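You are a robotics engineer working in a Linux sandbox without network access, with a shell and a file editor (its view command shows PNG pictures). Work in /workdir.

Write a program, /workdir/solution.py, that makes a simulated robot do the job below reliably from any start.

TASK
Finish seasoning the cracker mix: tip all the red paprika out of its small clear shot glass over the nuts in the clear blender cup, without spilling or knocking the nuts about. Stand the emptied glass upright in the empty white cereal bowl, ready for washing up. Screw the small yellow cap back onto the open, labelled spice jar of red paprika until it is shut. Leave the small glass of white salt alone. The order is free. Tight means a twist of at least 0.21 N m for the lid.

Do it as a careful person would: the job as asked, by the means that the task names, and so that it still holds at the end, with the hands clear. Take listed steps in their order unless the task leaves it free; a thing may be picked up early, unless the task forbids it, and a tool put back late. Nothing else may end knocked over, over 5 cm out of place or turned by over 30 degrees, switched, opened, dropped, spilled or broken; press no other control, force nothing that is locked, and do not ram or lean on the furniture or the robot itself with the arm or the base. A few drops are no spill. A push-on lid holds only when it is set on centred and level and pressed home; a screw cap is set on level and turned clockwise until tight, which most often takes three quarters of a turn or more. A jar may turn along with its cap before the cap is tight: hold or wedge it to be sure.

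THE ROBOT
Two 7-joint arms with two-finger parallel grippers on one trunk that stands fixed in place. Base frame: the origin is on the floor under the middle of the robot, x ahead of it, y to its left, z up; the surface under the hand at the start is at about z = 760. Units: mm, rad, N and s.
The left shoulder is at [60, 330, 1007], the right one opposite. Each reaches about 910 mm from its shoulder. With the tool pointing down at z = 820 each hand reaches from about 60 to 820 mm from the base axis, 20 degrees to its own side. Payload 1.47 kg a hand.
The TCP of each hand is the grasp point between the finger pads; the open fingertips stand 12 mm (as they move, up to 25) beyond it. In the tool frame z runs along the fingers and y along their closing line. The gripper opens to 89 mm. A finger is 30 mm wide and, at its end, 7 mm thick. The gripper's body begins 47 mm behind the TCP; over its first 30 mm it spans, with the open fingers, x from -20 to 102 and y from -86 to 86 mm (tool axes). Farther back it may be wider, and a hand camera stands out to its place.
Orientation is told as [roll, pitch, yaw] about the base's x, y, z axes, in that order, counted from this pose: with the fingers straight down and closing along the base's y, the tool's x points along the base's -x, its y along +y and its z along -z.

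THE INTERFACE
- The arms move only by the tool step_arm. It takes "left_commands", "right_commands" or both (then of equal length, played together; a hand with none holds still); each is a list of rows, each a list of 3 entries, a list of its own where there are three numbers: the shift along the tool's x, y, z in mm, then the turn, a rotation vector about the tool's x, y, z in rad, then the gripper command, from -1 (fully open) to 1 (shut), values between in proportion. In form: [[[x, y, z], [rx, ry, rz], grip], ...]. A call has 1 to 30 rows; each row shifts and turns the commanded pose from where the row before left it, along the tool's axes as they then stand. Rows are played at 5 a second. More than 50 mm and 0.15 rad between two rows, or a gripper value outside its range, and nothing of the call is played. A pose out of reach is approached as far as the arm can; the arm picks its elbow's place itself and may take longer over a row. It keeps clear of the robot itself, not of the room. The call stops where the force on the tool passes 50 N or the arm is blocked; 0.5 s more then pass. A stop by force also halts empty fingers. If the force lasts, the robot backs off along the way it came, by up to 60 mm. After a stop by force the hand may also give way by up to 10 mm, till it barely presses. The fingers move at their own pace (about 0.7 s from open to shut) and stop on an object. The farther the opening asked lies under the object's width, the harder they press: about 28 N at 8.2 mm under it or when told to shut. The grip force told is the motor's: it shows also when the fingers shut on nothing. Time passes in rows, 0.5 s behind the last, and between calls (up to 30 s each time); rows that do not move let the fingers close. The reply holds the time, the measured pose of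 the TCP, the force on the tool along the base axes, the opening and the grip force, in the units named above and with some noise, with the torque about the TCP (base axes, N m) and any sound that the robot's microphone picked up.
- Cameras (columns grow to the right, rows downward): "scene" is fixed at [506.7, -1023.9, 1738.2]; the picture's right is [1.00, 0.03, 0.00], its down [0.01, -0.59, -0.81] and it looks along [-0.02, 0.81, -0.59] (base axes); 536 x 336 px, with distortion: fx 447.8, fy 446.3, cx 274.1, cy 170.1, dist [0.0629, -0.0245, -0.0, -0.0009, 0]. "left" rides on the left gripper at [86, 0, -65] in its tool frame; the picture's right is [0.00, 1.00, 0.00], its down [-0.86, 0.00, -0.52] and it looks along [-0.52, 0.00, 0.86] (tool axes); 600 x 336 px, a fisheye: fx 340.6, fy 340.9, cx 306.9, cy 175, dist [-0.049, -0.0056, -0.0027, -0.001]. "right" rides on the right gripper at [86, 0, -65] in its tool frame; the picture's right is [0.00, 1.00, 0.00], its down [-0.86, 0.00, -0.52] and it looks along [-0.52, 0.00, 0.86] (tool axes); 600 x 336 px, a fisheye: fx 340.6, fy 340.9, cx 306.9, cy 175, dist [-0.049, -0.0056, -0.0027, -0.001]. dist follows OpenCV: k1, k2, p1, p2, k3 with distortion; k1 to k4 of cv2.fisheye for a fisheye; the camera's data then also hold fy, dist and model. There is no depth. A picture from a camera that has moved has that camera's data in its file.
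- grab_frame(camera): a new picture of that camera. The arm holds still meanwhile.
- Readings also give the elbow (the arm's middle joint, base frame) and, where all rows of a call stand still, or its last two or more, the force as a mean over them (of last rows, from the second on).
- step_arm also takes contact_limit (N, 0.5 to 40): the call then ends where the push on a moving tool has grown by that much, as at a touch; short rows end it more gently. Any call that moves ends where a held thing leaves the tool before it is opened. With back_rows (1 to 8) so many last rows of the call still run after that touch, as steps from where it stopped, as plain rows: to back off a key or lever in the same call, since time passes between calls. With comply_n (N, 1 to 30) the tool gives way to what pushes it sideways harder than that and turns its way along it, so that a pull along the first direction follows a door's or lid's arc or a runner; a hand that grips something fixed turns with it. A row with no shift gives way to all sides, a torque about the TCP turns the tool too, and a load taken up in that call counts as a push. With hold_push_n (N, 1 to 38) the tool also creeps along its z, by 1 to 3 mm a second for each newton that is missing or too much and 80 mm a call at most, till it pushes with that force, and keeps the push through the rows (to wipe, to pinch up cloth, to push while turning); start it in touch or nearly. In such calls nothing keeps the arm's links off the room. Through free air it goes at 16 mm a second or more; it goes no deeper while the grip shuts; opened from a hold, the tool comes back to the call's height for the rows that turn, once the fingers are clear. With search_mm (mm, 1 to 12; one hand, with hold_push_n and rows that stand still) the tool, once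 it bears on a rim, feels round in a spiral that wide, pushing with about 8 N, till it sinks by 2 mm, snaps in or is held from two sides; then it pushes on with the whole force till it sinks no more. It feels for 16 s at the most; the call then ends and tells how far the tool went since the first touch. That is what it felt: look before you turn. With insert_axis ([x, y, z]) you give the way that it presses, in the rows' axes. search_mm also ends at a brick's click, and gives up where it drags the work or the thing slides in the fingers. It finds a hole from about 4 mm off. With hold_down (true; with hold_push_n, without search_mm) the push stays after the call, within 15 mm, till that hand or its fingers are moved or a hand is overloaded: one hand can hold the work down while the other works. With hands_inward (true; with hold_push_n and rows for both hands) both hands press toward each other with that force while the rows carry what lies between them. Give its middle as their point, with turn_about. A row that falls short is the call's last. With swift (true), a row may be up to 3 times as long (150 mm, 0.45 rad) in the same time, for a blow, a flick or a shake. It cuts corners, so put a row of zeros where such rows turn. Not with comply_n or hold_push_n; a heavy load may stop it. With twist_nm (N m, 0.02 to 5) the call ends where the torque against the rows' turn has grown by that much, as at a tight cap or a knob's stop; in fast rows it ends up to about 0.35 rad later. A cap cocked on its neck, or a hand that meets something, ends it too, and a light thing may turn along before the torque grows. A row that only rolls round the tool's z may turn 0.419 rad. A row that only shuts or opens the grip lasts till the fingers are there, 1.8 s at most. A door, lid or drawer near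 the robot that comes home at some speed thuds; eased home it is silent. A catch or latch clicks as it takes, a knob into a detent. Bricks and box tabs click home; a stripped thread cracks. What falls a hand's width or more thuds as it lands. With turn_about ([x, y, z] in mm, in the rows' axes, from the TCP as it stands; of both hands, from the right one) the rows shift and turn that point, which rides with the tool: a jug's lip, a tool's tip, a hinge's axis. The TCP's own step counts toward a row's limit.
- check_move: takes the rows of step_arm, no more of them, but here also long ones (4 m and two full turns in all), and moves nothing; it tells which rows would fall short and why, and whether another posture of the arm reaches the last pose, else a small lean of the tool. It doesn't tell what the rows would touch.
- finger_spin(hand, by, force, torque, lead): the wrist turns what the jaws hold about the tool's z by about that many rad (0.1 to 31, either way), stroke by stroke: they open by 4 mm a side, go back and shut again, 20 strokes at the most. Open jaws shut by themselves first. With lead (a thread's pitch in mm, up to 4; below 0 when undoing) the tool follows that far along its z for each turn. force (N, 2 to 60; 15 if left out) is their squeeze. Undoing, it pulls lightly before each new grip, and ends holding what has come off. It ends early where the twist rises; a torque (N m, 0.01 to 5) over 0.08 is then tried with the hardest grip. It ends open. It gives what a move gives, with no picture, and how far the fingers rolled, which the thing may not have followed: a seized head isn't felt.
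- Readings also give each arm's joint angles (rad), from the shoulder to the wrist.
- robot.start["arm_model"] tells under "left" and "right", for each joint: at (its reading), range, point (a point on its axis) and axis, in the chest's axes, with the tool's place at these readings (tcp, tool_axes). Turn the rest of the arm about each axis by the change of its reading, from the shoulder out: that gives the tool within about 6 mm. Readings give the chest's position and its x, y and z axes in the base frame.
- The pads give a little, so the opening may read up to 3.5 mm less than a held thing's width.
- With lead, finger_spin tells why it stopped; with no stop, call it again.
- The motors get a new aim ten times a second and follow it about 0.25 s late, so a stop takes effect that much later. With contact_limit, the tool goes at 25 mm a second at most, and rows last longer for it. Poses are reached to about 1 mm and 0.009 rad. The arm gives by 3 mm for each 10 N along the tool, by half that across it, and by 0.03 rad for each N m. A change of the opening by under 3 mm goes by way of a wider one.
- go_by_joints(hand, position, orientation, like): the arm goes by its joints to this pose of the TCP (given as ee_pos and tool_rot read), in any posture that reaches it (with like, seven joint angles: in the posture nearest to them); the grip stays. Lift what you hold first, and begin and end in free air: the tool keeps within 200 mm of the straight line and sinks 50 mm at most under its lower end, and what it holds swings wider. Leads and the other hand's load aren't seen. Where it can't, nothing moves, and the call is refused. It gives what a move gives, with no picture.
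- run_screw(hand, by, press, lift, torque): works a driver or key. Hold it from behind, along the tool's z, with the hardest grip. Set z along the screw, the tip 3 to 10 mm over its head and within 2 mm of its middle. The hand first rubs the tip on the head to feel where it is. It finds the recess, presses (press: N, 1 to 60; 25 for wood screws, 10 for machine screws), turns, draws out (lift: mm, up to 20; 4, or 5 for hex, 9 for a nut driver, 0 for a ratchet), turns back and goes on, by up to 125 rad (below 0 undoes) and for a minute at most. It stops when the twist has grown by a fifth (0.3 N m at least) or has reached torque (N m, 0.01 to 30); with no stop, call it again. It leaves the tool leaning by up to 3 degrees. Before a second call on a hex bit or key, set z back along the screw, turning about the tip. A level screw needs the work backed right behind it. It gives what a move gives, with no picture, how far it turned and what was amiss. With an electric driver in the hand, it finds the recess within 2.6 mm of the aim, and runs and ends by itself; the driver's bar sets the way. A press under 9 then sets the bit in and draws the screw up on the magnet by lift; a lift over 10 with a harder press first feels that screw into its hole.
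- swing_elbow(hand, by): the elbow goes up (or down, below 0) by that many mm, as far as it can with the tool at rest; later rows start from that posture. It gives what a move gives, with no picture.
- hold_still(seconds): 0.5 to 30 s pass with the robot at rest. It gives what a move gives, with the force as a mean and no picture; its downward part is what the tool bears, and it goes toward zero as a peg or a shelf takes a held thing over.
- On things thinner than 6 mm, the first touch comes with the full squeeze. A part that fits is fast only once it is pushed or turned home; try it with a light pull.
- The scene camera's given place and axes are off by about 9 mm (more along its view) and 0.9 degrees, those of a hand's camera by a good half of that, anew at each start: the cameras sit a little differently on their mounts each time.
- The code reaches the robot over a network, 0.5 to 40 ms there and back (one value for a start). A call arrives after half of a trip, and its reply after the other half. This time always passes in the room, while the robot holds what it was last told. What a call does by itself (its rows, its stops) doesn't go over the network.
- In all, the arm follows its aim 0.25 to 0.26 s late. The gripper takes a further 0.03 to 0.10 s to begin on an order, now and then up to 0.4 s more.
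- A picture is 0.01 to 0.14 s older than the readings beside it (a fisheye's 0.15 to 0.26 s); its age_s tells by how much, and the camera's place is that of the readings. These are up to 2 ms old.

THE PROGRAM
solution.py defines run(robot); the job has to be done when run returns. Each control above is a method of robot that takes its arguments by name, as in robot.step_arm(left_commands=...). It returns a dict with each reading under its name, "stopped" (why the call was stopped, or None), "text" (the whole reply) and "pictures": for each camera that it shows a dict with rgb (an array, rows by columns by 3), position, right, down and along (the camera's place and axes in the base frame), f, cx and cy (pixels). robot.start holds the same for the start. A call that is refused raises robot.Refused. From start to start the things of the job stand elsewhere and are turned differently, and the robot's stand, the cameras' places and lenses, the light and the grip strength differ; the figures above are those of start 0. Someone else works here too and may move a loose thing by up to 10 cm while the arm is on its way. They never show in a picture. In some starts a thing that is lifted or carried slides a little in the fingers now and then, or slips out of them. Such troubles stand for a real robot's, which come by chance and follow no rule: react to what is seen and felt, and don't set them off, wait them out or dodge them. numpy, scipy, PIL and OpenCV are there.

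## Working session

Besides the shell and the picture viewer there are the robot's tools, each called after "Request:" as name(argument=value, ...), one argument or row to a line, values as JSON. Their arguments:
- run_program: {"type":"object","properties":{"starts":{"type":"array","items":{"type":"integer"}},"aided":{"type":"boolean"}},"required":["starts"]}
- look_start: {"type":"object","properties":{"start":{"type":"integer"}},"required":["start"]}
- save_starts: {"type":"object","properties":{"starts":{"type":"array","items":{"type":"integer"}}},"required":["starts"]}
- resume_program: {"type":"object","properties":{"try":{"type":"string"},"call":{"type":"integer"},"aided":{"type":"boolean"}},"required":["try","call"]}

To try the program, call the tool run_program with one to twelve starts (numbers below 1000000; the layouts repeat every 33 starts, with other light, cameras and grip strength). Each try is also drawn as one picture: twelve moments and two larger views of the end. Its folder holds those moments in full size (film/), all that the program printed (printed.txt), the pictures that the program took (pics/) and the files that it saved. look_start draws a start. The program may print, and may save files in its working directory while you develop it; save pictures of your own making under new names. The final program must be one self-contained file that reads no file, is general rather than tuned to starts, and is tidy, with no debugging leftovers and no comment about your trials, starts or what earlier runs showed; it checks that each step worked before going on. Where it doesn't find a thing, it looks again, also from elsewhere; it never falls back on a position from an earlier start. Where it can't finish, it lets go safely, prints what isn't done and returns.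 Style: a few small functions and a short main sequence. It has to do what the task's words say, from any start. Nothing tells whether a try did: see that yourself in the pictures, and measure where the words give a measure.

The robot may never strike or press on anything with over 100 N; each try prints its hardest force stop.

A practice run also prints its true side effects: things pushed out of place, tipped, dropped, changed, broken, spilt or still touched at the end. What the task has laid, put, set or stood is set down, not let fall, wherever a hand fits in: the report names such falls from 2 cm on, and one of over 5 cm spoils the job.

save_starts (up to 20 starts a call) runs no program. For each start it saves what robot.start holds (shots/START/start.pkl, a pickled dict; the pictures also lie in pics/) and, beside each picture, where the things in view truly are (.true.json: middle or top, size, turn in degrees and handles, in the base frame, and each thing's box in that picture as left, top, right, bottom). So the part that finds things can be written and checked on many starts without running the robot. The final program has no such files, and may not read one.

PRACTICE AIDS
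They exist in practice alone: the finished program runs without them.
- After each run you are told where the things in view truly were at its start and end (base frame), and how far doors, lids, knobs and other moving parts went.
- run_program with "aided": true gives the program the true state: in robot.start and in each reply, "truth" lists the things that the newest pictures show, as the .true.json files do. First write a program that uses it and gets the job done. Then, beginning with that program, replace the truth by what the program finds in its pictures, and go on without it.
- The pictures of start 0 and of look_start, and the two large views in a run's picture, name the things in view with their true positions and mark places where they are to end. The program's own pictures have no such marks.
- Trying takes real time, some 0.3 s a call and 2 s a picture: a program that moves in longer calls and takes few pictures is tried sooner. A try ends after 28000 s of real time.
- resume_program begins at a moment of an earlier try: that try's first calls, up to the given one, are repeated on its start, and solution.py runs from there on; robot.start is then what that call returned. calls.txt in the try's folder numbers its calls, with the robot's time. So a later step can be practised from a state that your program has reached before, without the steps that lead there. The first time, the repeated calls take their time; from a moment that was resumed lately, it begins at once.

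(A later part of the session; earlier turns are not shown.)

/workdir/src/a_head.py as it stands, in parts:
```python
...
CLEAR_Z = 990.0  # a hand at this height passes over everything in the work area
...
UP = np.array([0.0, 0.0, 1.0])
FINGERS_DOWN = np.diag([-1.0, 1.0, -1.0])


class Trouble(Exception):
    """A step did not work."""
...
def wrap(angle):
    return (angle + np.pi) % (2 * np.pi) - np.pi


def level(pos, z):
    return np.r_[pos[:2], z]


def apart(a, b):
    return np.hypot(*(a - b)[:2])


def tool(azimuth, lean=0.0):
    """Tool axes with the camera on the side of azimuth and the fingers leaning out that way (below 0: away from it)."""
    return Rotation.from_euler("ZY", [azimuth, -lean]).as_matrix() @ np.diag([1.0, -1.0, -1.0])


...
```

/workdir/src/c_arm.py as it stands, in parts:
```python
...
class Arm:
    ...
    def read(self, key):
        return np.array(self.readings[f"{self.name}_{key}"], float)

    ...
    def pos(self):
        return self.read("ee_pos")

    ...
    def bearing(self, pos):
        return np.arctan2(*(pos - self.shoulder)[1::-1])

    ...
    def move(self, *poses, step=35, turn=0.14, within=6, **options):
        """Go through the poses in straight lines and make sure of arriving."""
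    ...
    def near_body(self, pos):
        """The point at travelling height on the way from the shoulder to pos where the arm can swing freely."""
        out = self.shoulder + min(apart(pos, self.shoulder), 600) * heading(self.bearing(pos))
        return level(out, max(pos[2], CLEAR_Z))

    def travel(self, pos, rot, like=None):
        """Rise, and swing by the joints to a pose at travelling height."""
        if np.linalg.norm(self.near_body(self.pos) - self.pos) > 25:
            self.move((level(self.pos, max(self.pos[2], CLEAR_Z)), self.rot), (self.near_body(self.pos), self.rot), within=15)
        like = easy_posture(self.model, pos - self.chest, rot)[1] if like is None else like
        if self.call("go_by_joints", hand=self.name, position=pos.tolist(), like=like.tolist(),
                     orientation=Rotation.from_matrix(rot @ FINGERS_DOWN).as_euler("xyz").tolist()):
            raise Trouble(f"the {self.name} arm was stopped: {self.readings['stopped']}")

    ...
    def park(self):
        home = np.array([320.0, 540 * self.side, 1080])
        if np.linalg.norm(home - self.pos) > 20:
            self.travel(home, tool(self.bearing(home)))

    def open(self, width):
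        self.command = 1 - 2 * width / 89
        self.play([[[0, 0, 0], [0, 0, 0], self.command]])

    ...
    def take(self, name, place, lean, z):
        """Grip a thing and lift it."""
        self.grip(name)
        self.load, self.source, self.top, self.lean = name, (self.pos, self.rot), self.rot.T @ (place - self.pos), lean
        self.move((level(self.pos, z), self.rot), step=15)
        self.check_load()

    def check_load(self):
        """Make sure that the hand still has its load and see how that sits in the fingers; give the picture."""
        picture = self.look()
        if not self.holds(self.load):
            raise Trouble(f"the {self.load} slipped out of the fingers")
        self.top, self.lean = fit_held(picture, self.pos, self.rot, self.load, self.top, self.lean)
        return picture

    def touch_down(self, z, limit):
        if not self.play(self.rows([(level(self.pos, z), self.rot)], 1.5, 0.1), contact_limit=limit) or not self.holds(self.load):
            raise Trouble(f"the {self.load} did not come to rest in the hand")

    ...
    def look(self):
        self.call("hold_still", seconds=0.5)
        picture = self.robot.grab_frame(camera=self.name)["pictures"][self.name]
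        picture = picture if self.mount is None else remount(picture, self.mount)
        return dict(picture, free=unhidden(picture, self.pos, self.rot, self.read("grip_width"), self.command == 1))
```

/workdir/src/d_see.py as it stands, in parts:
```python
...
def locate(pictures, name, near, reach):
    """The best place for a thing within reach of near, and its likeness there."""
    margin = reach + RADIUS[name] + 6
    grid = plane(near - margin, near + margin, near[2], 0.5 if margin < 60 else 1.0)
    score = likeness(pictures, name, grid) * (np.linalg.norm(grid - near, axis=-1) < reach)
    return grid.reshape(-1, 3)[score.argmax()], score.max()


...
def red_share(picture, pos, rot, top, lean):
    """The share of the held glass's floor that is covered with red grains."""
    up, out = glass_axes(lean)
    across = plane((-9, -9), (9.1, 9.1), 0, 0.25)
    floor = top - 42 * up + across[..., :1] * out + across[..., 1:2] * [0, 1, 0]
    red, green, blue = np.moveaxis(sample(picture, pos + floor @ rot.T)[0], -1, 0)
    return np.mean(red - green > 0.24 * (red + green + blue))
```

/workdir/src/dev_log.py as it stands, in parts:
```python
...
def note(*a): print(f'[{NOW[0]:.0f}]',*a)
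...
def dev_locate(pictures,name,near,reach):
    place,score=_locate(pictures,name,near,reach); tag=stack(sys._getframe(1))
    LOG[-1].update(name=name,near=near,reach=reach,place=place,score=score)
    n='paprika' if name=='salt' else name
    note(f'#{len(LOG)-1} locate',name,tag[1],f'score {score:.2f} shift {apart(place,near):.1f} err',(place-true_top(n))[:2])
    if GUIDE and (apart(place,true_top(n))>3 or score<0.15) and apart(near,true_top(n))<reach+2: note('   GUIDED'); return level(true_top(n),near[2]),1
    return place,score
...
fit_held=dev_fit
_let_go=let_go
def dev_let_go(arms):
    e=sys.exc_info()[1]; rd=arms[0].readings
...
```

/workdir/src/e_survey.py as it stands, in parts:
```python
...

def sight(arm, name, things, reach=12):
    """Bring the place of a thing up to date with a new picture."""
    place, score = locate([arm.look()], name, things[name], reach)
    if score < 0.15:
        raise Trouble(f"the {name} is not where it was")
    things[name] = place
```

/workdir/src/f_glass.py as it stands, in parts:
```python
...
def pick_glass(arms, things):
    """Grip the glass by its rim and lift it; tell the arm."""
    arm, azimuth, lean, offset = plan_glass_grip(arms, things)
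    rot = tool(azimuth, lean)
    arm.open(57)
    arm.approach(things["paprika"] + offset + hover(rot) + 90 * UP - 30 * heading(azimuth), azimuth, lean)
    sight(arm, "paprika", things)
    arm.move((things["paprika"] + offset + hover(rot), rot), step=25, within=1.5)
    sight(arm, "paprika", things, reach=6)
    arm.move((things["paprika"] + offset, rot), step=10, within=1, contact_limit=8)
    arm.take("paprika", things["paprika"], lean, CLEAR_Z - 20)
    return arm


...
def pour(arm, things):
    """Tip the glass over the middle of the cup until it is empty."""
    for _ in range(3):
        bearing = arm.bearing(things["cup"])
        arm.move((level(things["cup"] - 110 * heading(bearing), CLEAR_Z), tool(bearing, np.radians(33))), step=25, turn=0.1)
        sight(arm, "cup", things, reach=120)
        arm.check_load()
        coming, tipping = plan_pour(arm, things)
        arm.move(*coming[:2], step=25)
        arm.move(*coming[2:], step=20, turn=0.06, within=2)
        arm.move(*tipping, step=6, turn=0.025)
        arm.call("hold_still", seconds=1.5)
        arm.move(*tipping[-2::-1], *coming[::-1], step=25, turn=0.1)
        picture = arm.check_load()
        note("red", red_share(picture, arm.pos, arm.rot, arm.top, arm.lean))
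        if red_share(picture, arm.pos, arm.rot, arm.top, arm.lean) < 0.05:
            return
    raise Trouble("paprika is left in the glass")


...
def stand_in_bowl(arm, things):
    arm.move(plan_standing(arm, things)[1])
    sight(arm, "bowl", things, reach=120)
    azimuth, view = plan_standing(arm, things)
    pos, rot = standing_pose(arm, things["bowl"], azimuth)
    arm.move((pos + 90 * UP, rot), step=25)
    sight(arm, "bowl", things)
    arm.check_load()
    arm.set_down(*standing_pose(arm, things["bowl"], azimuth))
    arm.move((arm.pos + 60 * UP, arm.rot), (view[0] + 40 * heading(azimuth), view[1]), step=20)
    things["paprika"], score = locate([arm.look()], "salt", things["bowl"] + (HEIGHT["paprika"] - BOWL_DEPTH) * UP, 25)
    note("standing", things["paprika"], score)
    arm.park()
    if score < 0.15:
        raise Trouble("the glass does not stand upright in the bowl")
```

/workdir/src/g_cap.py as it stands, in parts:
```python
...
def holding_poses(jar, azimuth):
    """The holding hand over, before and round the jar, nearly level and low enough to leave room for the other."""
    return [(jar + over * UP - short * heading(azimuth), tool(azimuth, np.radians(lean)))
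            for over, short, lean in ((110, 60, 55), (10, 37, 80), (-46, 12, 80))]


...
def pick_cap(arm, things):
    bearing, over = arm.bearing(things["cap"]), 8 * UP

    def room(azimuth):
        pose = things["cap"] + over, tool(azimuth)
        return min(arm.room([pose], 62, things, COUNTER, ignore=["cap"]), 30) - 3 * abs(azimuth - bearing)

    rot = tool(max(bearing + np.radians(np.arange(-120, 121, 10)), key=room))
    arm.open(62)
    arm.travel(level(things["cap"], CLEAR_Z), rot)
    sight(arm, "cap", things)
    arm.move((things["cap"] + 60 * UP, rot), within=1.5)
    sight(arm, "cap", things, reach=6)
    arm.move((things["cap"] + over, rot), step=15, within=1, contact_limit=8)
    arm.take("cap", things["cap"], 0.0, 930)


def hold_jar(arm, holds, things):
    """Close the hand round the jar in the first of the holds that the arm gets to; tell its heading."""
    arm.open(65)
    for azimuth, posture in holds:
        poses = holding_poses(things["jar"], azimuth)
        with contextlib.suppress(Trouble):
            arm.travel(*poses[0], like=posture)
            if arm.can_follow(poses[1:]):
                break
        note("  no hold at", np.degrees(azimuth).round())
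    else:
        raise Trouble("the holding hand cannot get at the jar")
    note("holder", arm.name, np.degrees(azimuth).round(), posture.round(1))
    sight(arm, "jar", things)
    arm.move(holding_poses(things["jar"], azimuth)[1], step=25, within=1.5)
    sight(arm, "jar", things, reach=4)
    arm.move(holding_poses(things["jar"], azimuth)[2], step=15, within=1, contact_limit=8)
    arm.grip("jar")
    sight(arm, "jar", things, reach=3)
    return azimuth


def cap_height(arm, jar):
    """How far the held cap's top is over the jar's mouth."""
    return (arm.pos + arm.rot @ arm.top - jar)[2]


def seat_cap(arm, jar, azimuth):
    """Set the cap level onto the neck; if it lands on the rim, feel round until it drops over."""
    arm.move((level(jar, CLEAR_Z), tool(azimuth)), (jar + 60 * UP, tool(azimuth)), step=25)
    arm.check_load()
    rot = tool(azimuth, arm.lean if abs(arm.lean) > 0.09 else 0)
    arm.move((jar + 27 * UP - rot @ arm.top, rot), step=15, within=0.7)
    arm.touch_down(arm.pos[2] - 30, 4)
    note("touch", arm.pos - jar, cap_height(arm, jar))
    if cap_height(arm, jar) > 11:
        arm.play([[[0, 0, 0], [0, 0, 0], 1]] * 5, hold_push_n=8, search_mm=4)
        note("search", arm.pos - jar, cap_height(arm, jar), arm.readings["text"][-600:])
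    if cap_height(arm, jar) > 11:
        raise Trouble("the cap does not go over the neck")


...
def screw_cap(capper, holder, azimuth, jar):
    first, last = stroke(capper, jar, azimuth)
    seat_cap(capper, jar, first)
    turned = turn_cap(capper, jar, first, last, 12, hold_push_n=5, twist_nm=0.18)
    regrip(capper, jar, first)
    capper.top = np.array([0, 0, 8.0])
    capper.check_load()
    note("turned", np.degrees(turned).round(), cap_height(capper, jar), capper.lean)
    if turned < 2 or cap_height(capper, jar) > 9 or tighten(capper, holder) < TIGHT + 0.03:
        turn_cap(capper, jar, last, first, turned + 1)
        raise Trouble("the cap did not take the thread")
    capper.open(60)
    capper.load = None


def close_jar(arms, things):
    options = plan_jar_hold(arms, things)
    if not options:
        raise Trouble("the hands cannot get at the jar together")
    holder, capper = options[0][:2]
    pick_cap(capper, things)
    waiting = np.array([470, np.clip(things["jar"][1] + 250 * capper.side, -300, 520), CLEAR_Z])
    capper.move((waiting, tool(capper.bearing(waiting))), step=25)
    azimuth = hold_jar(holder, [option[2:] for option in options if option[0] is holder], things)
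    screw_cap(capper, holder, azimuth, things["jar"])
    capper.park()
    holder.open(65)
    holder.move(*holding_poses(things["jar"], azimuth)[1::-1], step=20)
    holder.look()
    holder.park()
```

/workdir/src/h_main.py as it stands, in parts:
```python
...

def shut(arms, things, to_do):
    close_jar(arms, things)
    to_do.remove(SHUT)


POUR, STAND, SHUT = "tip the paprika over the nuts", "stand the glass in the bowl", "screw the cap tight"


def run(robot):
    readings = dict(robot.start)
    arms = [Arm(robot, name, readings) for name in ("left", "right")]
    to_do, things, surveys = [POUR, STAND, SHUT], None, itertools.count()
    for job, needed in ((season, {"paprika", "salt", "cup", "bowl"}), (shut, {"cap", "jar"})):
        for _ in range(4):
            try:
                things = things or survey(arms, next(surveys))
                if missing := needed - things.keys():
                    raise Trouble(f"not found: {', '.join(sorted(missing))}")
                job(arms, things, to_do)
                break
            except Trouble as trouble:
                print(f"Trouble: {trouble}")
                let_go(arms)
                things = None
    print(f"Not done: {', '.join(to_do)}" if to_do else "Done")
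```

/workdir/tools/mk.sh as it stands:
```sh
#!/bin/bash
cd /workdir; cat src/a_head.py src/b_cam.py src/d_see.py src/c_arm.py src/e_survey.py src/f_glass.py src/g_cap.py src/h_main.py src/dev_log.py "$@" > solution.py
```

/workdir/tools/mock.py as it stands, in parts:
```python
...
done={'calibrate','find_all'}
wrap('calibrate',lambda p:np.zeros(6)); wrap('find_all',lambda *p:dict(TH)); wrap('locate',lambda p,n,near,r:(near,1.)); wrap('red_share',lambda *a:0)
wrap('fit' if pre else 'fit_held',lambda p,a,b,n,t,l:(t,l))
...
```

```bash
cd /workdir && python3 - <<'EOF'
def sub(fn,*pairs):
    s=open(fn).read()
    for a,b in pairs:
        assert a in s,(fn,a); s=s.replace(a,b)
    open(fn,'w').write(s)
sub('src/d_see.py',("0.24 * (red + green + blue)","0.18 * (red + green + blue)"),("0.5 if margin < 60 else 1.0","0.5 if margin < 80 else 1.0"))
e=open('src/e_survey.py').read()
e=e[:e.index('def sight')]+'''def sight(arm, name, near, allowed=12):
    """The place of a thing in a new picture, if it is no farther than allowed from where it was."""
    place, score = locate([arm.look()], name, near, allowed + 30)
    if score < (0.3 if name in ("cup", "bowl") else 0.18) or apart(place, near) > allowed:
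        raise Trouble(f"the {name} is not where it should be")
    return place


'''
open('src/e_survey.py','w').write(e)
sub('src/c_arm.py',('''            self.move((level(self.pos, max(self.pos[2], CLEAR_Z)), self.rot), (self.near_body(self.pos), self.rot), within=15)
''','''            self.move((level(self.pos, max(self.pos[2], CLEAR_Z)), self.rot), (self.near_body(self.pos), self.rot), within=55)
'''),('''    def touch_down(self''','''    def has_paprika(self):
        return red_share(self.check_load(), self.pos, self.rot, self.top, self.lean) > 0.04

    def touch_down(self'''),('''        self.move((level(self.pos, z), self.rot), step=15)
        self.check_load()
''','''        self.move((level(self.pos, z), self.rot), step=15)
        self.check_load()
'''))
sub('src/f_glass.py',('''    sight(arm, "paprika", things)
''','''    things["paprika"] = sight(arm, "paprika", things["paprika"])
'''),('''sight(arm, "paprika", things, reach=6)''','''things["paprika"] = sight(arm, "paprika", things["paprika"], allowed=5)'''),
('''        sight(arm, "cup", things, reach=120)
        arm.check_load()
''','''        things["cup"] = sight(arm, "cup", things["cup"], allowed=110)
        if not arm.has_paprika():
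            raise Trouble("there is no paprika in this glass")
'''),
('''        arm.move(*coming[2:], step=20, turn=0.06, within=2)
''','''        locate([arm.look()], "cup", things["cup"], 40)
        arm.move(coming[2], step=20, turn=0.06, within=2)
        locate([arm.look()], "cup", things["cup"], 40)
        arm.move(*coming[3:], step=20, turn=0.06, within=2)
'''),
('''        picture = arm.check_load()
        note("red", red_share(picture, arm.pos, arm.rot, arm.top, arm.lean))
        if red_share(picture, arm.pos, arm.rot, arm.top, arm.lean) < 0.05:
''','''        if not arm.has_paprika():
'''),
('''sight(arm, "bowl", things, reach=120)''','''things["bowl"] = sight(arm, "bowl", things["bowl"], allowed=110)'''),
('''    sight(arm, "bowl", things)
''','''    things["bowl"] = sight(arm, "bowl", things["bowl"])
'''),
('''    note("standing", things["paprika"], score)
''',''),("if score < 0.15:","if score < 0.3:"))
sub('src/g_cap.py',('''    sight(arm, "cap", things)
''','''    things["cap"] = sight(arm, "cap", things["cap"])
'''),('''sight(arm, "cap", things, reach=6)''','''things["cap"] = sight(arm, "cap", things["cap"], allowed=5)'''),
('''    sight(arm, "jar", things)
''','''    things["jar"] = sight(arm, "jar", things["jar"])
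'''),('''sight(arm, "jar", things, reach=4)''','''sight(arm, "jar", things["jar"], allowed=6)'''),
('''    sight(arm, "jar", things, reach=3)
''',''),
('''    """Set the cap level onto the neck; if it lands on the rim, feel round until it drops over."""
    arm.move((level(jar, CLEAR_Z), tool(azimuth)), (jar + 60 * UP, tool(azimuth)), step=25)
''','''    """Set the cap level onto the neck, feeling round for it if it lands on the rim; tell where the neck is."""
    arm.move((level(jar, CLEAR_Z), tool(azimuth)), step=25, within=1.5)
    jar = (jar + sight(arm, "jar", jar, allowed=5)) / 2
    arm.move((jar + 60 * UP, tool(azimuth)), step=25)
'''),
('''        note("search", arm.pos - jar, cap_height(arm, jar), arm.readings["text"][-600:])
    if cap_height(arm, jar) > 11:
        raise Trouble("the cap does not go over the neck")
''','''        note("search", arm.pos - jar, cap_height(arm, jar), arm.readings["stopped"])
    if cap_height(arm, jar) > 11:
        raise Trouble("the cap does not go over the neck")
    return (jar + level(arm.pos + arm.rot @ arm.top, jar[2])) / 2
'''),
('''    seat_cap(capper, jar, first)
''','''    jar = seat_cap(capper, jar, first)
'''),
('''    capper.open(60)
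    capper.load = None
''','''    capper.open(60)
    capper.load = None
'''),
('def close_jar(arms, things):','def close_jar(arms, things, to_do):'),
('''    capper.move((waiting, tool(capper.bearing(waiting))), step=25)
''','''    aside = waiting, tool(capper.bearing(waiting))
    capper.move(aside, step=25)
'''),
('''    capper.park()
    holder.open(65)
    holder.move(*holding_poses(things["jar"], azimuth)[1::-1], step=20)
    holder.look()
    holder.park()
''','''    to_do.remove(SHUT)
    capper.move((level(capper.pos, CLEAR_Z), capper.rot), aside, step=25)
    holder.open(65)
    holder.move(*holding_poses(things["jar"], azimuth)[1::-1], step=20)
    sight(holder, "cap", things["jar"] + 4 * UP)
    holder.park()
    capper.park()
'''))
sub('src/h_main.py',('''def shut(arms, things, to_do):
    close_jar(arms, things)
    to_do.remove(SHUT)


POUR, STAND, SHUT = "tip the paprika over the nuts", "stand the glass in the bowl", "screw the cap tight"


''',''),('''    for job, needed in ((season, {"paprika", "salt", "cup", "bowl"}), (shut, {"cap", "jar"})):
        for _ in range(4):
            try:''','''    for job, goal, needed in ((season, STAND, {"paprika", "salt", "cup", "bowl"}), (close_jar, SHUT, {"cap", "jar"})):
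        for _ in range(4):
            if goal not in to_do:
                break
            try:'''),('''                job(arms, things, to_do)
                break
''','''                job(arms, things, to_do)
'''))
sub('src/a_head.py',('FINGERS_DOWN = np.diag([-1.0, 1.0, -1.0])\n','FINGERS_DOWN = np.diag([-1.0, 1.0, -1.0])\nPOUR, STAND, SHUT = "tip the paprika over the nuts", "stand the glass in the bowl", "screw the cap tight"\n'))
s=open('src/dev_log.py').read()
s=s.replace("_let_go=let_go\n","""_red_share=red_share
def dev_red(*a):
    r=_red_share(*a); note(f'red {r:.2f}'); return r
red_share=dev_red
_let_go=let_go
""").replace("tag[1],f'score","tag[:2],f'score")
open('src/dev_log.py','w').write(s)
m=open('tools/mock.py').read().replace("wrap('red_share',lambda *a:0)","RED=[0,1]; wrap('red_share',lambda *a:RED.pop())"); open('tools/mock.py','w').write(m)
EOF
tools/mk.sh; python3 tools/mock.py 11 | cut -c1-150 | tail -22
```

```text
[11] #18 locate cup ['pour', 'season'] score 1.00 shift 0.0 err [nan nan]
[16] #19 held paprika centre [-14.14  -0.    16.97] lean 45 
[16] red 0.00
[17] #20 locate bowl ['sight', 'stand_in_bowl'] score 1.00 shift 0.0 err [nan nan]
[18] #21 locate bowl ['sight', 'stand_in_bowl'] score 1.00 shift 0.0 err [nan nan]
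[18] #22 held paprika centre [-14.14  -0.    16.97] lean 45 
[20] set down [ 0.   0.  -0.2]
[22] #23 locate salt ['stand_in_bowl', 'season'] score 1.00 shift 0.0 err [nan nan]
[23] #24 locate cap ['sight', 'pick_cap'] score 1.00 shift 0.0 err [nan nan]
[24] #25 locate cap ['sight', 'pick_cap'] score 1.00 shift 0.0 err [nan nan]
[27] #26 held cap centre [ 0.  0. 17.] lean 0 
[29] holder right 20.0 [ 1.4  0.7  0.3  2.  -1.9  1.4  2.7]
[29] #27 locate jar ['sight', 'hold_jar'] score 1.00 shift 0.0 err [nan nan]
[30] #28 locate jar ['sight', 'hold_jar'] score 1.00 shift 0.0 err [nan nan]
[33] #29 locate jar ['sight', 'seat_cap'] score 1.00 shift 0.0 err [nan nan]
[34] #30 held cap centre [ 0.  0. 17.] lean 0 
[36] touch [ 0.    0.   13.57] 5.571428571428214
[91] #31 held cap centre [ 0.  0. 17.] lean 0 
[91] turned 745.0 4.0 0.0
[95] tighten -0.0 [0.  0.1 0.2 0.3 0.4] [0.   0.   0.79] [0.   0.02 0.  ]
[99] #32 locate cap ['sight', 'close_jar'] score 1.00 shift 0.0 err [nan nan]
Done/workdir/solution.py:367: UserWarning: Gimbal lock detected. Setting third angle to zero since it is not possible to uniquely determine all angles.
  self.readings.update(getattr(self.robot, control)(**arguments))
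```

Request:
run_program(
  starts=[0,2,9,25,14,20],
  aided=true,
)

```text
start 0: the program ran to its end; ended at 419 s after 262 calls; force stops 0; side effects: none; picture: runs/017_start0/film.png
truly, at the start (base frame, mm): paprika glass middle [894.0, 123.0, 788.0], turned -108.0 degrees; blender cup middle [748.0, 101.0, 838.0], turned -90.0 degrees; bowl top [387.0, -163.0, 768.0], turned -133.0 degrees; spice jar middle [333.0, 167.0, 810.0], turned -51.0 degrees; cereal bowl middle [387.0, -163.0, 794.0], turned -133.0 degrees; lid middle [520.0, 20.0, 769.0], turned -90.0 degrees
truly, at the end (base frame, mm): paprika glass middle [390.0, -163.0, 796.0], turned -110.0 degrees; blender cup middle [748.0, 101.0, 838.0], turned -90.0 degrees; bowl top [387.0, -163.0, 768.0], turned -133.0 degrees; spice jar middle [333.0, 167.0, 810.0], turned -52.0 degrees; lid middle [333.0, 167.0, 855.0], turned 82.0 degrees; blender beater middle [660.0, 520.0, 788.0], turned to -0.0 degrees (shut 0.0, open 360.0)
truly, parts that move: blender beater turns from 0 (shut) to 360 (open) degrees: -0 at the start, -0 to -0 on the way, -0 at the end; dehydrator heat dial turns from 0 (shut) to 300 (open) degrees: 0 at the start, 0 to 0 on the way, 0 at the end; blender switch turns from 0 (shut) to 60 (open) degrees: 0 at the start, 0 to 0 on the way, 0 at the end; pulse button slides from 0 (shut) to 3 (open) mm: -0 at the start, -0 to -0 on the way, -0 at the end
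 let go [(array([ 320.3,  540.1, 1080.3]), None), (array([ 318.9, -539.5, 1080.3]), None)]
[199] found {'cap': (0.71, [-0.5, -1.0, 0.0]), 'bowl': (0.67, [-1.0, 2.0, 0.0]), 'salt': (0.44, [-1.0, 0.5, 0.0]), 'cup': (0.31, [2.5, -4.0, 0.0]), 'jar': (0.27, [-1.0, 0.5, 0.0]), 'paprika': (0.25, [0.5, -0.5, 0.0])}
[220] #36 locate paprika ['sight', 'pick_glass'] score 0.36 shift 2.5 err [-1.5  1. ]
[223] #37 locate paprika ['sight', 'pick_glass'] score 0.40 shift 0.5 err [-2.  1.]
[233] #38 held paprika centre [-25.34   0.    21.31] lean 54 true [-33.18  -0.45  29.28] tilt 2 tool 60
[238] #39 locate cup ['sight', 'pour'] score 0.49 shift 2.2 err [ 0.5 -3. ]
[239] #40 held paprika centre [-25.18   0.    21.54] lean 54 true [-33.7   -0.52  30.22] tilt 26 tool 33
[239] red 0.74
[239] pour az 135 10 35.0
[246] #41 locate cup ['pour', 'season'] score 0.32 shift 3.2 err [-0.5  0. ]
[250] #42 locate cup ['pour', 'season'] score 0.37 shift 1.4 err [-0.5 -2. ]
[272] #43 held paprika centre [-22.52   0.    24.9 ] lean 44 true [-28.14  -1.18  32.66] tilt 45 tool 0
[272] red 0.00
[276] #44 locate bowl ['sight', 'stand_in_bowl'] score 0.63 shift 0.0 err [-1.  2.]
[279] #45 locate bowl ['sight', 'stand_in_bowl'] score 0.48 shift 1.0 err [0. 2.]
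[280] #46 held paprika centre [-21.58   0.    24.9 ] lean 41 true [-26.53  -0.95  33.72] tilt 5 tool 44
[287] set down [-0.4  0.1 10.5]
[292] #47 locate salt ['stand_in_bowl', 'season'] score 0.54 shift 2.5 err [-1.   0.5]
[301] #48 locate cap ['sight', 'pick_cap'] score 0.56 shift 0.5 err [-0.5 -0.5]
[304] #49 locate cap ['sight', 'pick_cap'] score 0.56 shift 0.0 err [-0.5 -0.5]
[313] #50 held cap centre [-0.8  0.  17.4] lean -1 true [ 0.05  0.12 16.7 ] tilt 0 tool 0
[322]   no hold at 0.0
[323] holder right 10.0 [ 1.3  0.7  0.1  2.1 -1.8  1.4  2.7]
[324] #51 locate jar ['sight', 'hold_jar'] score 0.31 shift 1.8 err [ 0. -1.]
[327] #52 locate jar ['sight', 'hold_jar'] score 0.28 shift 2.2 err [-2. -2.]
[338] #53 locate jar ['sight', 'seat_cap'] score 0.26 shift 1.1 err [-1.  -1.5]
[340] #54 held cap centre [-0.71  0.   18.31] lean -1 true [ 0.39 -0.3  16.8 ] tilt 0 tool 0
[347] touch [ 0.3   1.55 14.6 ] 5.279186596765385
[392] #55 held cap centre [ 0.39  0.   18.16] lean -1 true [ 1.09  0.51 17.3 ] tilt 0 tool 0
[392] turned 254.0 3.133684999771617 -0.02500000000000001
[403] tighten 0.01 [0.   0.26 0.27 0.3  0.31] [0.01 0.08 0.33] [ 0.03 -0.01 -0.31]
[414] #56 locate cap ['sight', 'close_jar'] score 0.49 shift 1.1 err [-1.  -1.5]
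Done

start 2: the program ran to its end; ended at 279 s after 181 calls; force stops 0; side effects: none; picture: runs/017_start2/film.png
truly, at the start (base frame, mm): paprika glass middle [791.0, 97.0, 816.0], turned -114.0 degrees; blender cup middle [698.0, 51.0, 838.0], turned -90.0 degrees; bowl top [361.0, -394.0, 768.0], turned -33.0 degrees; spice jar middle [315.0, 142.0, 810.0], turned 162.0 degrees
truly, at the end (base frame, mm): paprika glass middle [357.0, -395.0, 796.0], turned -111.0 degrees; blender cup middle [698.0, 51.0, 838.0], turned -90.0 degrees; bowl top [361.0, -394.0, 768.0], turned -33.0 degrees; spice jar middle [315.0, 141.0, 810.0], turned 162.0 degrees; cereal bowl middle [361.0, -394.0, 794.0], turned -33.0 degrees; blender beater middle [610.0, 470.0, 788.0], turned to -0.0 degrees (shut 0.0, open 360.0); black blender lid middle [610.0, 470.0, 783.0], turned -70.0 degrees; wooden spatula middle [570.0, 740.0, 766.0], turned -82.0 degrees; sponge middle [575.0, -335.0, 776.0]
truly, parts that move: blender beater turns from 0 (shut) to 360 (open) degrees: -0 at the start, -0 to -0 on the way, -0 at the end; pulse button slides from 0 (shut) to 3 (open) mm: -0 at the start, -0 to -0 on the way, -0 at the end; blender switch turns from 0 (shut) to 60 (open) degrees: 0 at the start, 0 to 0 on the way, 0 at the end
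[58] found {'cap': (0.7, [0.0, -0.5, 0.0]), 'bowl': (0.51, [-0.5, 3.5, 0.0]), 'salt': (0.45, [1.0, 1.0, 0.0]), 'cup': (0.38, [1.5, -3.5, 0.0]), 'paprika': (0.32, [0.0, 0.0, 0.0]), 'jar': (0.28, [0.5, 0.0, 0.0])}
[87] #12 locate paprika ['sight', 'pick_glass'] score 0.29 shift 1.6 err [-0.5  1.5]
[90] #13 locate paprika ['sight', 'pick_glass'] score 0.36 shift 1.0 err [-0.5  0.5]
[100] #14 held paprika centre [-16.33   0.    16.72] lean 45 true [-16.37   0.98  20.99] tilt 2 tool 45
[104] #15 locate cup ['sight', 'pour'] score 0.55 shift 1.4 err [ 0.5 -2.5]
[105] #16 held paprika centre [-15.52   0.    17.65] lean 43 true [-17.46   0.72  21.1 ] tilt 12 tool 33
[105] red 0.72
[105] pour az 128 0 35.0
[112] #17 locate cup ['pour', 'season'] score 0.39 shift 1.0 err [ 1.5 -2.5]
[115] #18 locate cup ['pour', 'season'] score 0.36 shift 1.0 err [ 0.5 -3.5]
[136] #19 held paprika centre [-14.07   0.    18.99] lean 38 true [-14.74   1.73  21.98] tilt 36 tool 0
[136] red 0.00
[142] #20 locate bowl ['sight', 'stand_in_bowl'] score 0.62 shift 1.0 err [-0.5  2.5]
[145] #21 locate bowl ['sight', 'stand_in_bowl'] score 0.51 shift 1.0 err [-0.5  1.5]
[146] #22 held paprika centre [-13.1    0.    19.72] lean 36 true [-14.18   1.71  22.04] tilt 4 tool 38
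[153] set down [-0.4 -0.3  3.7]
[158] #23 locate salt ['stand_in_bowl', 'season'] score 0.51 shift 4.3 err [0. 0.]
[168] #24 locate cap ['sight', 'pick_cap'] score 0.58 shift 0.5 err [0. 0.]
[173] #25 locate cap ['sight', 'pick_cap'] score 0.56 shift 0.7 err [-0.5 -0.5]
[182] #26 held cap centre [ 0.42  0.   17.76] lean 0 true [ 0.49 -0.11 17.6 ] tilt 0 tool 0
[190] holder right 0.0 [ 1.6  0.7 -0.1  2.  -1.5  1.4  2.7]
[191] #27 locate jar ['sight', 'hold_jar'] score 0.33 shift 0.0 err [0.5 0. ]
[194] #28 locate jar ['sight', 'hold_jar'] score 0.28 shift 2.0 err [-1.5  0. ]
[204] #29 locate jar ['sight', 'seat_cap'] score 0.29 shift 1.8 err [-1. -1.]
[206] #30 held cap centre [ 0.56  0.   17.26] lean -2 true [ 0.72 -0.13 17.  ] tilt 0 tool 0
[212] touch [-0.25 -0.3  14.7 ] 6.434410070069134
[254] #31 held cap centre [ 0.5   0.   17.41] lean -2 true [ 0.96  0.32 17.1 ] tilt 0 tool 0
[254] turned 254.0 3.6830841666588867 -0.0366666666666667
[264] tighten -0.01 [0.   0.25 0.26 0.29 0.35] [-0.02 -0.02  0.35] [ 0.   -0.01 -0.33]
[274] #32 locate cap ['sight', 'close_jar'] score 0.50 shift 1.4 err [-0.5  0. ]
Done

start 9: the program ran to its end; ended at 278 s after 180 calls; force stops 0; side effects: none; picture: runs/017_start9/film.png
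truly, at the start (base frame, mm): paprika glass middle [755.0, 2.0, 816.0], turned 106.0 degrees; blender cup middle [698.0, 101.0, 838.0], turned -90.0 degrees; bowl top [396.0, -202.0, 768.0], turned -54.0 degrees; spice jar middle [306.0, -19.0, 810.0], turned 16.0 degrees; lid middle [470.0, 20.0, 769.0], turned -90.0 degrees; macadamia nut middle [668.0, 103.0, 867.0], turned 6.0 degrees; macadamia nut middle [674.0, 119.0, 865.0], turned 160.0 degrees; salt glass middle [619.0, 176.0, 816.0], turned -90.0 degrees; macadamia nut middle [686.0, 133.0, 861.0], turned 24.0 degrees
truly, at the end (base frame, mm): paprika glass middle [395.0, -201.0, 796.0], turned 109.0 degrees; blender cup middle [698.0, 101.0, 838.0], turned -90.0 degrees; bowl top [396.0, -202.0, 768.0], turned -54.0 degrees; spice jar middle [306.0, -21.0, 810.0], turned 14.0 degrees; blender beater middle [610.0, 520.0, 788.0], turned to -0.0 degrees (shut 0.0, open 360.0); black blender lid middle [610.0, 520.0, 783.0], turned -70.0 degrees
truly, parts that move: blender beater turns from 0 (shut) to 360 (open) degrees: -0 at the start, -0 to -0 on the way, -0 at the end; dehydrator heat dial turns from 0 (shut) to 300 (open) degrees: 0 at the start, 0 to 0 on the way, 0 at the end; dehydrator door turns from 0 (shut) to 125 (open) degrees: 0 at the start, 0 to 0 on the way, 0 at the end
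[57] found {'cap': (0.76, [0.0, -1.0, 0.0]), 'bowl': (0.67, [0.5, 2.0, 0.0]), 'paprika': (0.48, [0.0, 0.5, 0.0]), 'salt': (0.42, [1.0, 0.5, 0.0]), 'cup': (0.42, [3.0, -4.0, 0.0]), 'jar': (0.32, [-1.0, -1.0, 0.0])}
[86] #12 locate paprika ['sight', 'pick_glass'] score 0.35 shift 1.1 err [ 0.5 -0.5]
[90] #13 locate paprika ['sight', 'pick_glass'] score 0.37 shift 0.5 err [ 0.5 -1. ]
[98] #14 held paprika centre [-22.24   0.    23.84] lean 57 true [-20.61  -0.11  24.12] tilt 0 tool 55
[103] #15 locate cup ['sight', 'pour'] score 0.56 shift 0.0 err [ 3. -4.]
[104] #16 held paprika centre [-21.09   0.    26.6 ] lean 51 true [-20.62   0.28  24.31] tilt 22 tool 33
[104] red 0.49
[104] pour az 135 10 -35.0
[111] #17 locate cup ['pour', 'season'] score 0.36 shift 4.1 err [4. 0.]
[115] #18 locate cup ['pour', 'season'] score 0.44 shift 2.8 err [ 1. -2.]
[137] #19 held paprika centre [-21.58   0.    25.98] lean 53 true [-21.07   0.08  24.86] tilt 55 tool 0
[137] red 0.00
[142] #20 locate bowl ['sight', 'stand_in_bowl'] score 0.61 shift 1.0 err [0.5 1. ]
[145] #21 locate bowl ['sight', 'stand_in_bowl'] score 0.49 shift 0.0 err [0.5 1. ]
[146] #22 held paprika centre [-22.08   0.    25.5 ] lean 53 true [-21.21  -0.36  25.28] tilt 2 tool 53
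[154] set down [-0.7  0.8 -1. ]
[159] #23 locate salt ['stand_in_bowl', 'season'] score 0.51 shift 0.7 err [1.  0.5]
[168] #24 locate cap ['sight', 'pick_cap'] score 0.56 shift 1.1 err [0.5 0. ]
[172] #25 locate cap ['sight', 'pick_cap'] score 0.56 shift 0.7 err [ 0.  -0.5]
[181] #26 held cap centre [ 0.21  0.   17.46] lean -2 true [-0.45  0.53 17.2 ] tilt 0 tool 0
[189] holder left -0.0 [ 1.6  0.5 -0.1  2.4 -1.5  1.4  2.9]
[190] #27 locate jar ['sight', 'hold_jar'] score 0.35 shift 0.5 err [-0.5 -1. ]
[193] #28 locate jar ['sight', 'hold_jar'] score 0.25 shift 2.0 err [-2.5 -1. ]
[202] #29 locate jar ['sight', 'seat_cap'] score 0.26 shift 2.2 err [ 0.5 -1. ]
[205] #30 held cap centre [ 0.21  0.   17.21] lean -2 true [-0.15 -0.36 16.8 ] tilt 0 tool 0
[210] touch [ 0.7 -1.  14.4] 6.183615364946604
[252] #31 held cap centre [ 0.34  0.   16.99] lean -2 true [-0.91 -0.45 17.1 ] tilt 0 tool 0
[252] turned 255.0 4.100031999957309 -0.03833333333333335
[263] tighten 0.0 [0.   0.21 0.28 0.31 0.34] [0.   0.06 0.35] [-0.06  0.01 -0.33]
[272] #32 locate cap ['sight', 'close_jar'] score 0.55 shift 2.5 err [-1.  -1.5]
Done

start 25: the program ran to its end; ended at 571 s after 351 calls; force stops 1, the hardest at 50 N; side effects: none; picture: runs/017_start25/film.png
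truly, at the start (base frame, mm): paprika glass middle [793.0, 88.0, 788.0], turned 82.0 degrees; blender cup middle [648.0, 101.0, 838.0], turned -90.0 degrees; bowl top [278.0, -286.0, 768.0], turned -3.0 degrees; spice jar middle [238.0, 59.0, 810.0], turned -24.0 degrees; macadamia nut middle [618.0, 103.0, 867.0], turned 6.0 degrees; macadamia nut middle [624.0, 119.0, 865.0], turned 160.0 degrees; cereal bowl middle [278.0, -286.0, 794.0], turned -3.0 degrees; salt glass middle [569.0, 176.0, 816.0], turned -90.0 degrees; macadamia nut middle [636.0, 133.0, 861.0], turned 24.0 degrees; macadamia nut middle [641.0, 106.0, 860.0], turned 30.0 degrees; macadamia nut middle [638.0, 68.0, 862.0], turned 95.0 degrees; macadamia nut middle [653.0, 136.0, 864.0], turned 174.0 degrees; lid middle [420.0, 20.0, 769.0], turned -90.0 degrees; macadamia nut middle [654.0, 64.0, 871.0], turned 177.0 degrees; macadamia nut middle [652.0, 84.0, 862.0], turned 25.0 degrees; macadamia nut middle [658.0, 117.0, 861.0], turned 39.0 degrees
truly, at the end (base frame, mm): paprika glass middle [278.0, -284.0, 796.0], turned 91.0 degrees; blender cup middle [648.0, 101.0, 838.0], turned -90.0 degrees; bowl top [278.0, -286.0, 768.0], turned -3.0 degrees; spice jar middle [238.0, 58.0, 810.0], turned -24.0 degrees; blender beater middle [560.0, 520.0, 788.0], turned to -0.0 degrees (shut 0.0, open 360.0); black blender lid middle [560.0, 520.0, 783.0], turned -70.0 degrees; cereal bowl middle [278.0, -286.0, 794.0], turned -3.0 degrees; wooden spatula middle [520.0, 790.0, 766.0], turned -82.0 degrees; sponge middle [525.0, -285.0, 776.0]
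truly, parts that move: blender beater turns from 0 (shut) to 360 (open) degrees: -0 at the start, -0 to -0 on the way, -0 at the end; dehydrator heat dial turns from 0 (shut) to 300 (open) degrees: 0 at the start, 0 to 0 on the way, 0 at the end; dehydrator door turns from 0 (shut) to 125 (open) degrees: 0 at the start, 0 to 0 on the way, 0 at the end; pepper mill head turns from 0 (shut) to 360 (open) degrees: -0 at the start, -0 to -0 on the way, -0 at the end; dial turns from 0 (shut) to 355 (open) degrees: 0 at the start, 0 to 0 on the way, 0 at the end
 -284.0, 796.0], 0), 'cup': ([648.0, 101.0, 838.0], 0), 'bowl': ([278.0, -286.0, 794], 0), 'jar': ([238.0, 59.0, 810.0], 0), 'salt': ([569.0, 176.0, 816.0], 0), 'cap': ([420.0, 20.0, 769.0], 0)}
[314] let go [(array([ 320.5,  539.5, 1080.3]), None), (array([ 319.4, -540.3, 1080.1]), None)]
[367] found {'cap': (0.69, [-1.0, -1.0, 0.0]), 'bowl': (0.55, [-1.5, 0.5, 0.0]), 'salt': (0.47, [-1.5, 0.5, 0.0]), 'cup': (0.44, [2.0, -2.5, 0.0]), 'jar': (0.28, [-2.0, -1.0, 0.0]), 'paprika': (0.17, [603.0, 262.5, -8.0])}
[387] #61 locate paprika ['sight', 'pick_glass'] score 0.18 shift 22.9 err [596.5 240.5]
Trouble: the paprika is not where it should be
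[387] at ['season:804', 'pick_glass:536', 'sight:502'] ['stops so far: 1, the hardest at 50 N']
[387] [(array([ 319.9,  540.2, 1079.8]), array(57.), array([-0.69, -0.49,  0.01,  2.18,  0.  ,  1.45, -0.01])), (array([809.6, -50.6, 957.9]), array(56.6), array([ 0.34,  0.76,  0.01,  1.53, -0.05, -0.19,  0.04]))] {'paprika': ([278.0, -284.0, 796.0], 0), 'cup': ([648.0, 101.0, 838.0], 0), 'bowl': ([278.0, -286.0, 794], 0), 'jar': ([238.0, 59.0, 810.0], 0), 'salt': ([569.0, 176.0, 816.0], 0), 'cap': ([420.0, 20.0, 769.0], 0)}
[393] let go [(array([ 319.8,  540.2, 1079.9]), None), (array([ 319.5, -540.1, 1080. ]), None)]
[443] found {'cap': (0.72, [-1.0, -1.0, 0.0]), 'bowl': (0.63, [-3.0, 0.5, 0.0]), 'salt': (0.48, [-1.5, 0.5, 0.0]), 'cup': (0.4, [2.0, -4.0, 0.0]), 'jar': (0.3, [-2.0, 0.5, 0.0])}
[464] #74 locate cap ['sight', 'pick_cap'] score 0.57 shift 1.1 err [-0.5  0. ]
[468] #75 locate cap ['sight', 'pick_cap'] score 0.56 shift 0.0 err [-0.5  0. ]
[475] #76 held cap centre [-0.51  0.   18.1 ] lean 0 true [-0.18 -0.64 16.9 ] tilt 0 tool 0
[483] holder right 30.0 [ 1.4  0.4  0.3  2.7 -2.   1.5  3. ]
[484] #77 locate jar ['sight', 'hold_jar'] score 0.32 shift 1.6 err [-1.5 -1. ]
[487] #78 locate jar ['sight', 'hold_jar'] score 0.29 shift 2.1 err [-3.  -2.5]
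[496] #79 locate jar ['sight', 'seat_cap'] score 0.29 shift 1.0 err [-0.5  0. ]
[498] #80 held cap centre [ 0.15  0.   17.34] lean -1 true [-0.45  0.04 17.  ] tilt 0 tool 0
[505] touch [ 0.7  0.1 14.9] 6.554065294228963
[545] #81 held cap centre [ 0.54  0.   17.5 ] lean -1 true [ 0.03 -0.07 17.2 ] tilt 0 tool 0
[545] turned 255.0 3.699418333545509 -0.02333333333333335
[556] tighten -0.0 [0.   0.24 0.29 0.3  0.36] [ 0.   -0.01  0.35] [ 0.   -0.01 -0.35]
[566] #82 locate cap ['sight', 'close_jar'] score 0.52 shift 1.6 err [-2.  -1.5]
Not done: stand the glass in the bowl

start 14: the program ran to its end; ended at 265 s after 170 calls; force stops 0; side effects: none; picture: runs/017_start14/film.png
truly, at the start (base frame, mm): paprika glass middle [789.0, -81.0, 816.0], turned 81.0 degrees; blender cup middle [698.0, 51.0, 838.0], turned -90.0 degrees; bowl top [377.0, -179.0, 768.0], turned 124.0 degrees; spice jar middle [286.0, -2.0, 810.0], turned -105.0 degrees; cereal bowl middle [377.0, -179.0, 794.0], turned 124.0 degrees
truly, at the end (base frame, mm): paprika glass middle [375.0, -179.0, 796.0], turned 141.0 degrees; blender cup middle [698.0, 51.0, 838.0], turned -90.0 degrees; bowl top [377.0, -179.0, 768.0], turned 124.0 degrees; spice jar middle [286.0, -3.0, 810.0], turned -106.0 degrees; blender beater middle [610.0, 470.0, 788.0], turned to -0.0 degrees (shut 0.0, open 360.0); black blender lid middle [610.0, 470.0, 783.0], turned -70.0 degrees; wooden spatula middle [570.0, 740.0, 766.0], turned -82.0 degrees; sponge middle [575.0, -335.0, 776.0]
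truly, parts that move: blender beater turns from 0 (shut) to 360 (open) degrees: -0 at the start, -0 to -0 on the way, -0 at the end; dehydrator heat dial turns from 0 (shut) to 300 (open) degrees: 0 at the start, 0 to 0 on the way, 0 at the end
[58] found {'cap': (0.71, [0.0, -2.0, 0.0]), 'bowl': (0.66, [0.0, 0.0, 0.0]), 'salt': (0.43, [-0.5, -0.5, 0.0]), 'paprika': (0.41, [0.5, -0.5, 0.0]), 'cup': (0.4, [3.0, -5.0, 0.0]), 'jar': (0.3, [-0.5, -1.5, 0.0])}
[86] #12 locate paprika ['sight', 'pick_glass'] score 0.33 shift 1.1 err [-0.5 -1. ]
[88] #13 locate paprika ['sight', 'pick_glass'] score 0.37 shift 0.7 err [ 0.  -1.5]
[96] #14 held paprika centre [-14.72   0.    17.64] lean 43 true [-14.19  -0.84  17.07] tilt 1 tool 45
[100] #15 locate cup ['sight', 'pour'] score 0.53 shift 1.0 err [ 3. -4.]
[102] #16 held paprika centre [-14.86   0.    17.36] lean 43 true [-13.58   0.3   16.81] tilt 12 tool 33
[102] red 0.22
[102] pour az 135 10 -35.0
[108] #17 locate cup ['pour', 'season'] score 0.35 shift 4.1 err [4. 0.]
[112] #18 locate cup ['pour', 'season'] score 0.40 shift 4.1 err [2. 0.]
[135] #19 held paprika centre [-12.38   0.    15.88] lean 42 true [-12.17  -1.19  19.19] tilt 41 tool 0
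[135] red 0.00
[139] #20 locate bowl ['sight', 'stand_in_bowl'] score 0.60 shift 1.0 err [1. 0.]
[142] #21 locate bowl ['sight', 'stand_in_bowl'] score 0.54 shift 0.0 err [1. 0.]
[143] #22 held paprika centre [-10.38   0.    17.9 ] lean 36 true [-10.97  -2.05  20.34] tilt 6 tool 42
[149] set down [ 0.9 -0.4  3.1]
[154] #23 locate salt ['stand_in_bowl', 'season'] score 0.55 shift 2.5 err [ 0.5 -0.5]
[162] #24 locate cap ['sight', 'pick_cap'] score 0.54 shift 1.6 err [ 0.5 -0.5]
[165] #25 locate cap ['sight', 'pick_cap'] score 0.55 shift 1.1 err [-0.5 -1. ]
[172] #26 held cap centre [-0.18  0.   13.45] lean -1 true [ 0.9  -0.19 12.6 ] tilt 0 tool 0
[180] holder left -0.0 [ 1.7  0.4 -0.1  2.5 -1.5  1.4  2.9]
[181] #27 locate jar ['sight', 'hold_jar'] score 0.29 shift 1.0 err [ 0.5 -1.5]
[183] #28 locate jar ['sight', 'hold_jar'] score 0.27 shift 2.5 err [-2. -1.]
[193] #29 locate jar ['sight', 'seat_cap'] score 0.26 shift 1.0 err [ 0.5 -0.5]
[195] #30 held cap centre [-0.13  0.   13.2 ] lean -1 true [ 0.8  -0.46 13.1 ] tilt 0 tool 0
[201] touch [-0.7  0.1 10.4] 6.199618220549382
[240] #31 held cap centre [ 0.13  0.   17.25] lean -1 true [ 0.88  0.51 16.9 ] tilt 0 tool 0
[240] turned 254.0 3.650016499994422 -0.015000000000000006
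[250] tighten 0.01 [0.   0.24 0.26 0.3  0.32] [ 0.01 -0.04  0.35] [-0.02 -0.01 -0.32]
[260] #32 locate cap ['sight', 'close_jar'] score 0.52 shift 1.6 err [ 0. -2.]
Done

start 20: the program ran to its end; ended at 274 s after 170 calls; force stops 0; side effects: none; picture: runs/017_start20/film.png
truly, at the start (base frame, mm): paprika glass middle [848.0, -14.0, 788.0], turned 159.0 degrees; blender cup middle [698.0, 101.0, 838.0], turned -90.0 degrees; bowl top [356.0, -117.0, 768.0], turned 82.0 degrees; spice jar middle [281.0, 117.0, 810.0], turned 62.0 degrees; cereal bowl middle [356.0, -117.0, 794.0], turned 82.0 degrees
truly, at the end (base frame, mm): paprika glass middle [357.0, -117.0, 796.0], turned 108.0 degrees; blender cup middle [698.0, 101.0, 838.0], turned -90.0 degrees; spice jar middle [282.0, 116.0, 810.0], turned 62.0 degrees; blender beater middle [610.0, 520.0, 788.0], turned to -0.0 degrees (shut 0.0, open 360.0); black blender lid middle [610.0, 520.0, 783.0], turned -70.0 degrees
truly, parts that move: blender beater turns from 0 (shut) to 360 (open) degrees: -0 at the start, -0 to -0 on the way, -0 at the end; dehydrator heat dial turns from 0 (shut) to 300 (open) degrees: 0 at the start, 0 to 0 on the way, 0 at the end
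[59] found {'cap': (0.7, [0.0, -1.0, 0.0]), 'bowl': (0.68, [-1.5, 1.0, 0.0]), 'salt': (0.44, [-0.5, -1.0, 0.0]), 'cup': (0.44, [3.0, -4.0, 0.0]), 'paprika': (0.41, [0.0, -1.5, 0.0]), 'jar': (0.32, [-1.5, -0.5, 0.0])}
[89] #12 locate paprika ['sight', 'pick_glass'] score 0.34 shift 1.0 err [-1.  -1.5]
[92] #13 locate paprika ['sight', 'pick_glass'] score 0.39 shift 0.5 err [-0.5 -1.5]
[100] #14 held paprika centre [-21.17   0.    22.69] lean 54 true [-20.62   0.2   23.24] tilt 0 tool 55
[105] #15 locate cup ['sight', 'pour'] score 0.59 shift 1.0 err [ 3. -5.]
[106] #16 held paprika centre [-21.25   0.    22.58] lean 54 true [-21.2    0.33  23.3 ] tilt 22 tool 33
[106] red 0.48
[106] pour az 135 10 -35.0
[113] #17 locate cup ['pour', 'season'] score 0.38 shift 3.0 err [ 3. -2.]
[116] #18 locate cup ['pour', 'season'] score 0.45 shift 3.6 err [ 1. -2.]
[138] #19 held paprika centre [-20.17   0.    23.19] lean 54 true [-20.41   0.19  23.3 ] tilt 55 tool 0
[138] red 0.00
[142] #20 locate bowl ['sight', 'stand_in_bowl'] score 0.65 shift 2.2 err [0.5 0. ]
[145] #21 locate bowl ['sight', 'stand_in_bowl'] score 0.47 shift 1.0 err [0.5 1. ]
[146] #22 held paprika centre [-20.66   0.    22.57] lean 55 true [-20.73   0.19  23.  ] tilt 1 tool 54
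[152] set down [-0.5  0.1  0.6]
[157] #23 locate salt ['stand_in_bowl', 'season'] score 0.54 shift 1.5 err [-0.5 -0.5]
[166] #24 locate cap ['sight', 'pick_cap'] score 0.53 shift 0.7 err [-0.5 -0.5]
[170] #25 locate cap ['sight', 'pick_cap'] score 0.58 shift 0.7 err [-1.  0.]
[177] #26 held cap centre [-0.08  0.   17.62] lean 0 true [ 0.5   0.04 17.3 ] tilt 0 tool 0
[186] holder right 0.0 [ 1.8  0.6 -0.2  2.1 -1.4  1.3  2.7]
[187] #27 locate jar ['sight', 'hold_jar'] score 0.29 shift 1.8 err [ 0.  -1.5]
[190] #28 locate jar ['sight', 'hold_jar'] score 0.25 shift 1.6 err [-1.5 -1. ]
[198] #29 locate jar ['sight', 'seat_cap'] score 0.31 shift 0.5 err [-0.5 -0.5]
[201] #30 held cap centre [-0.39  0.   17.36] lean -3 true [-0.13 -0.22 16.9 ] tilt 1 tool 0
[208] touch [ 0.35  0.2  14.6 ] 6.233351747584948
[248] #31 held cap centre [ 0.15  0.   16.74] lean -2 true [-0.59  0.2  17.6 ] tilt 0 tool 0
[248] turned 254.0 4.850034874973858 -0.03500000000000005
[259] tighten -0.01 [0.   0.24 0.25 0.29 0.34] [ 0.04 -0.07  0.35] [-0.04 -0.1  -0.31]
[269] #32 locate cap ['sight', 'close_jar'] score 0.51 shift 1.1 err [-1.5 -1.5]
Done
```

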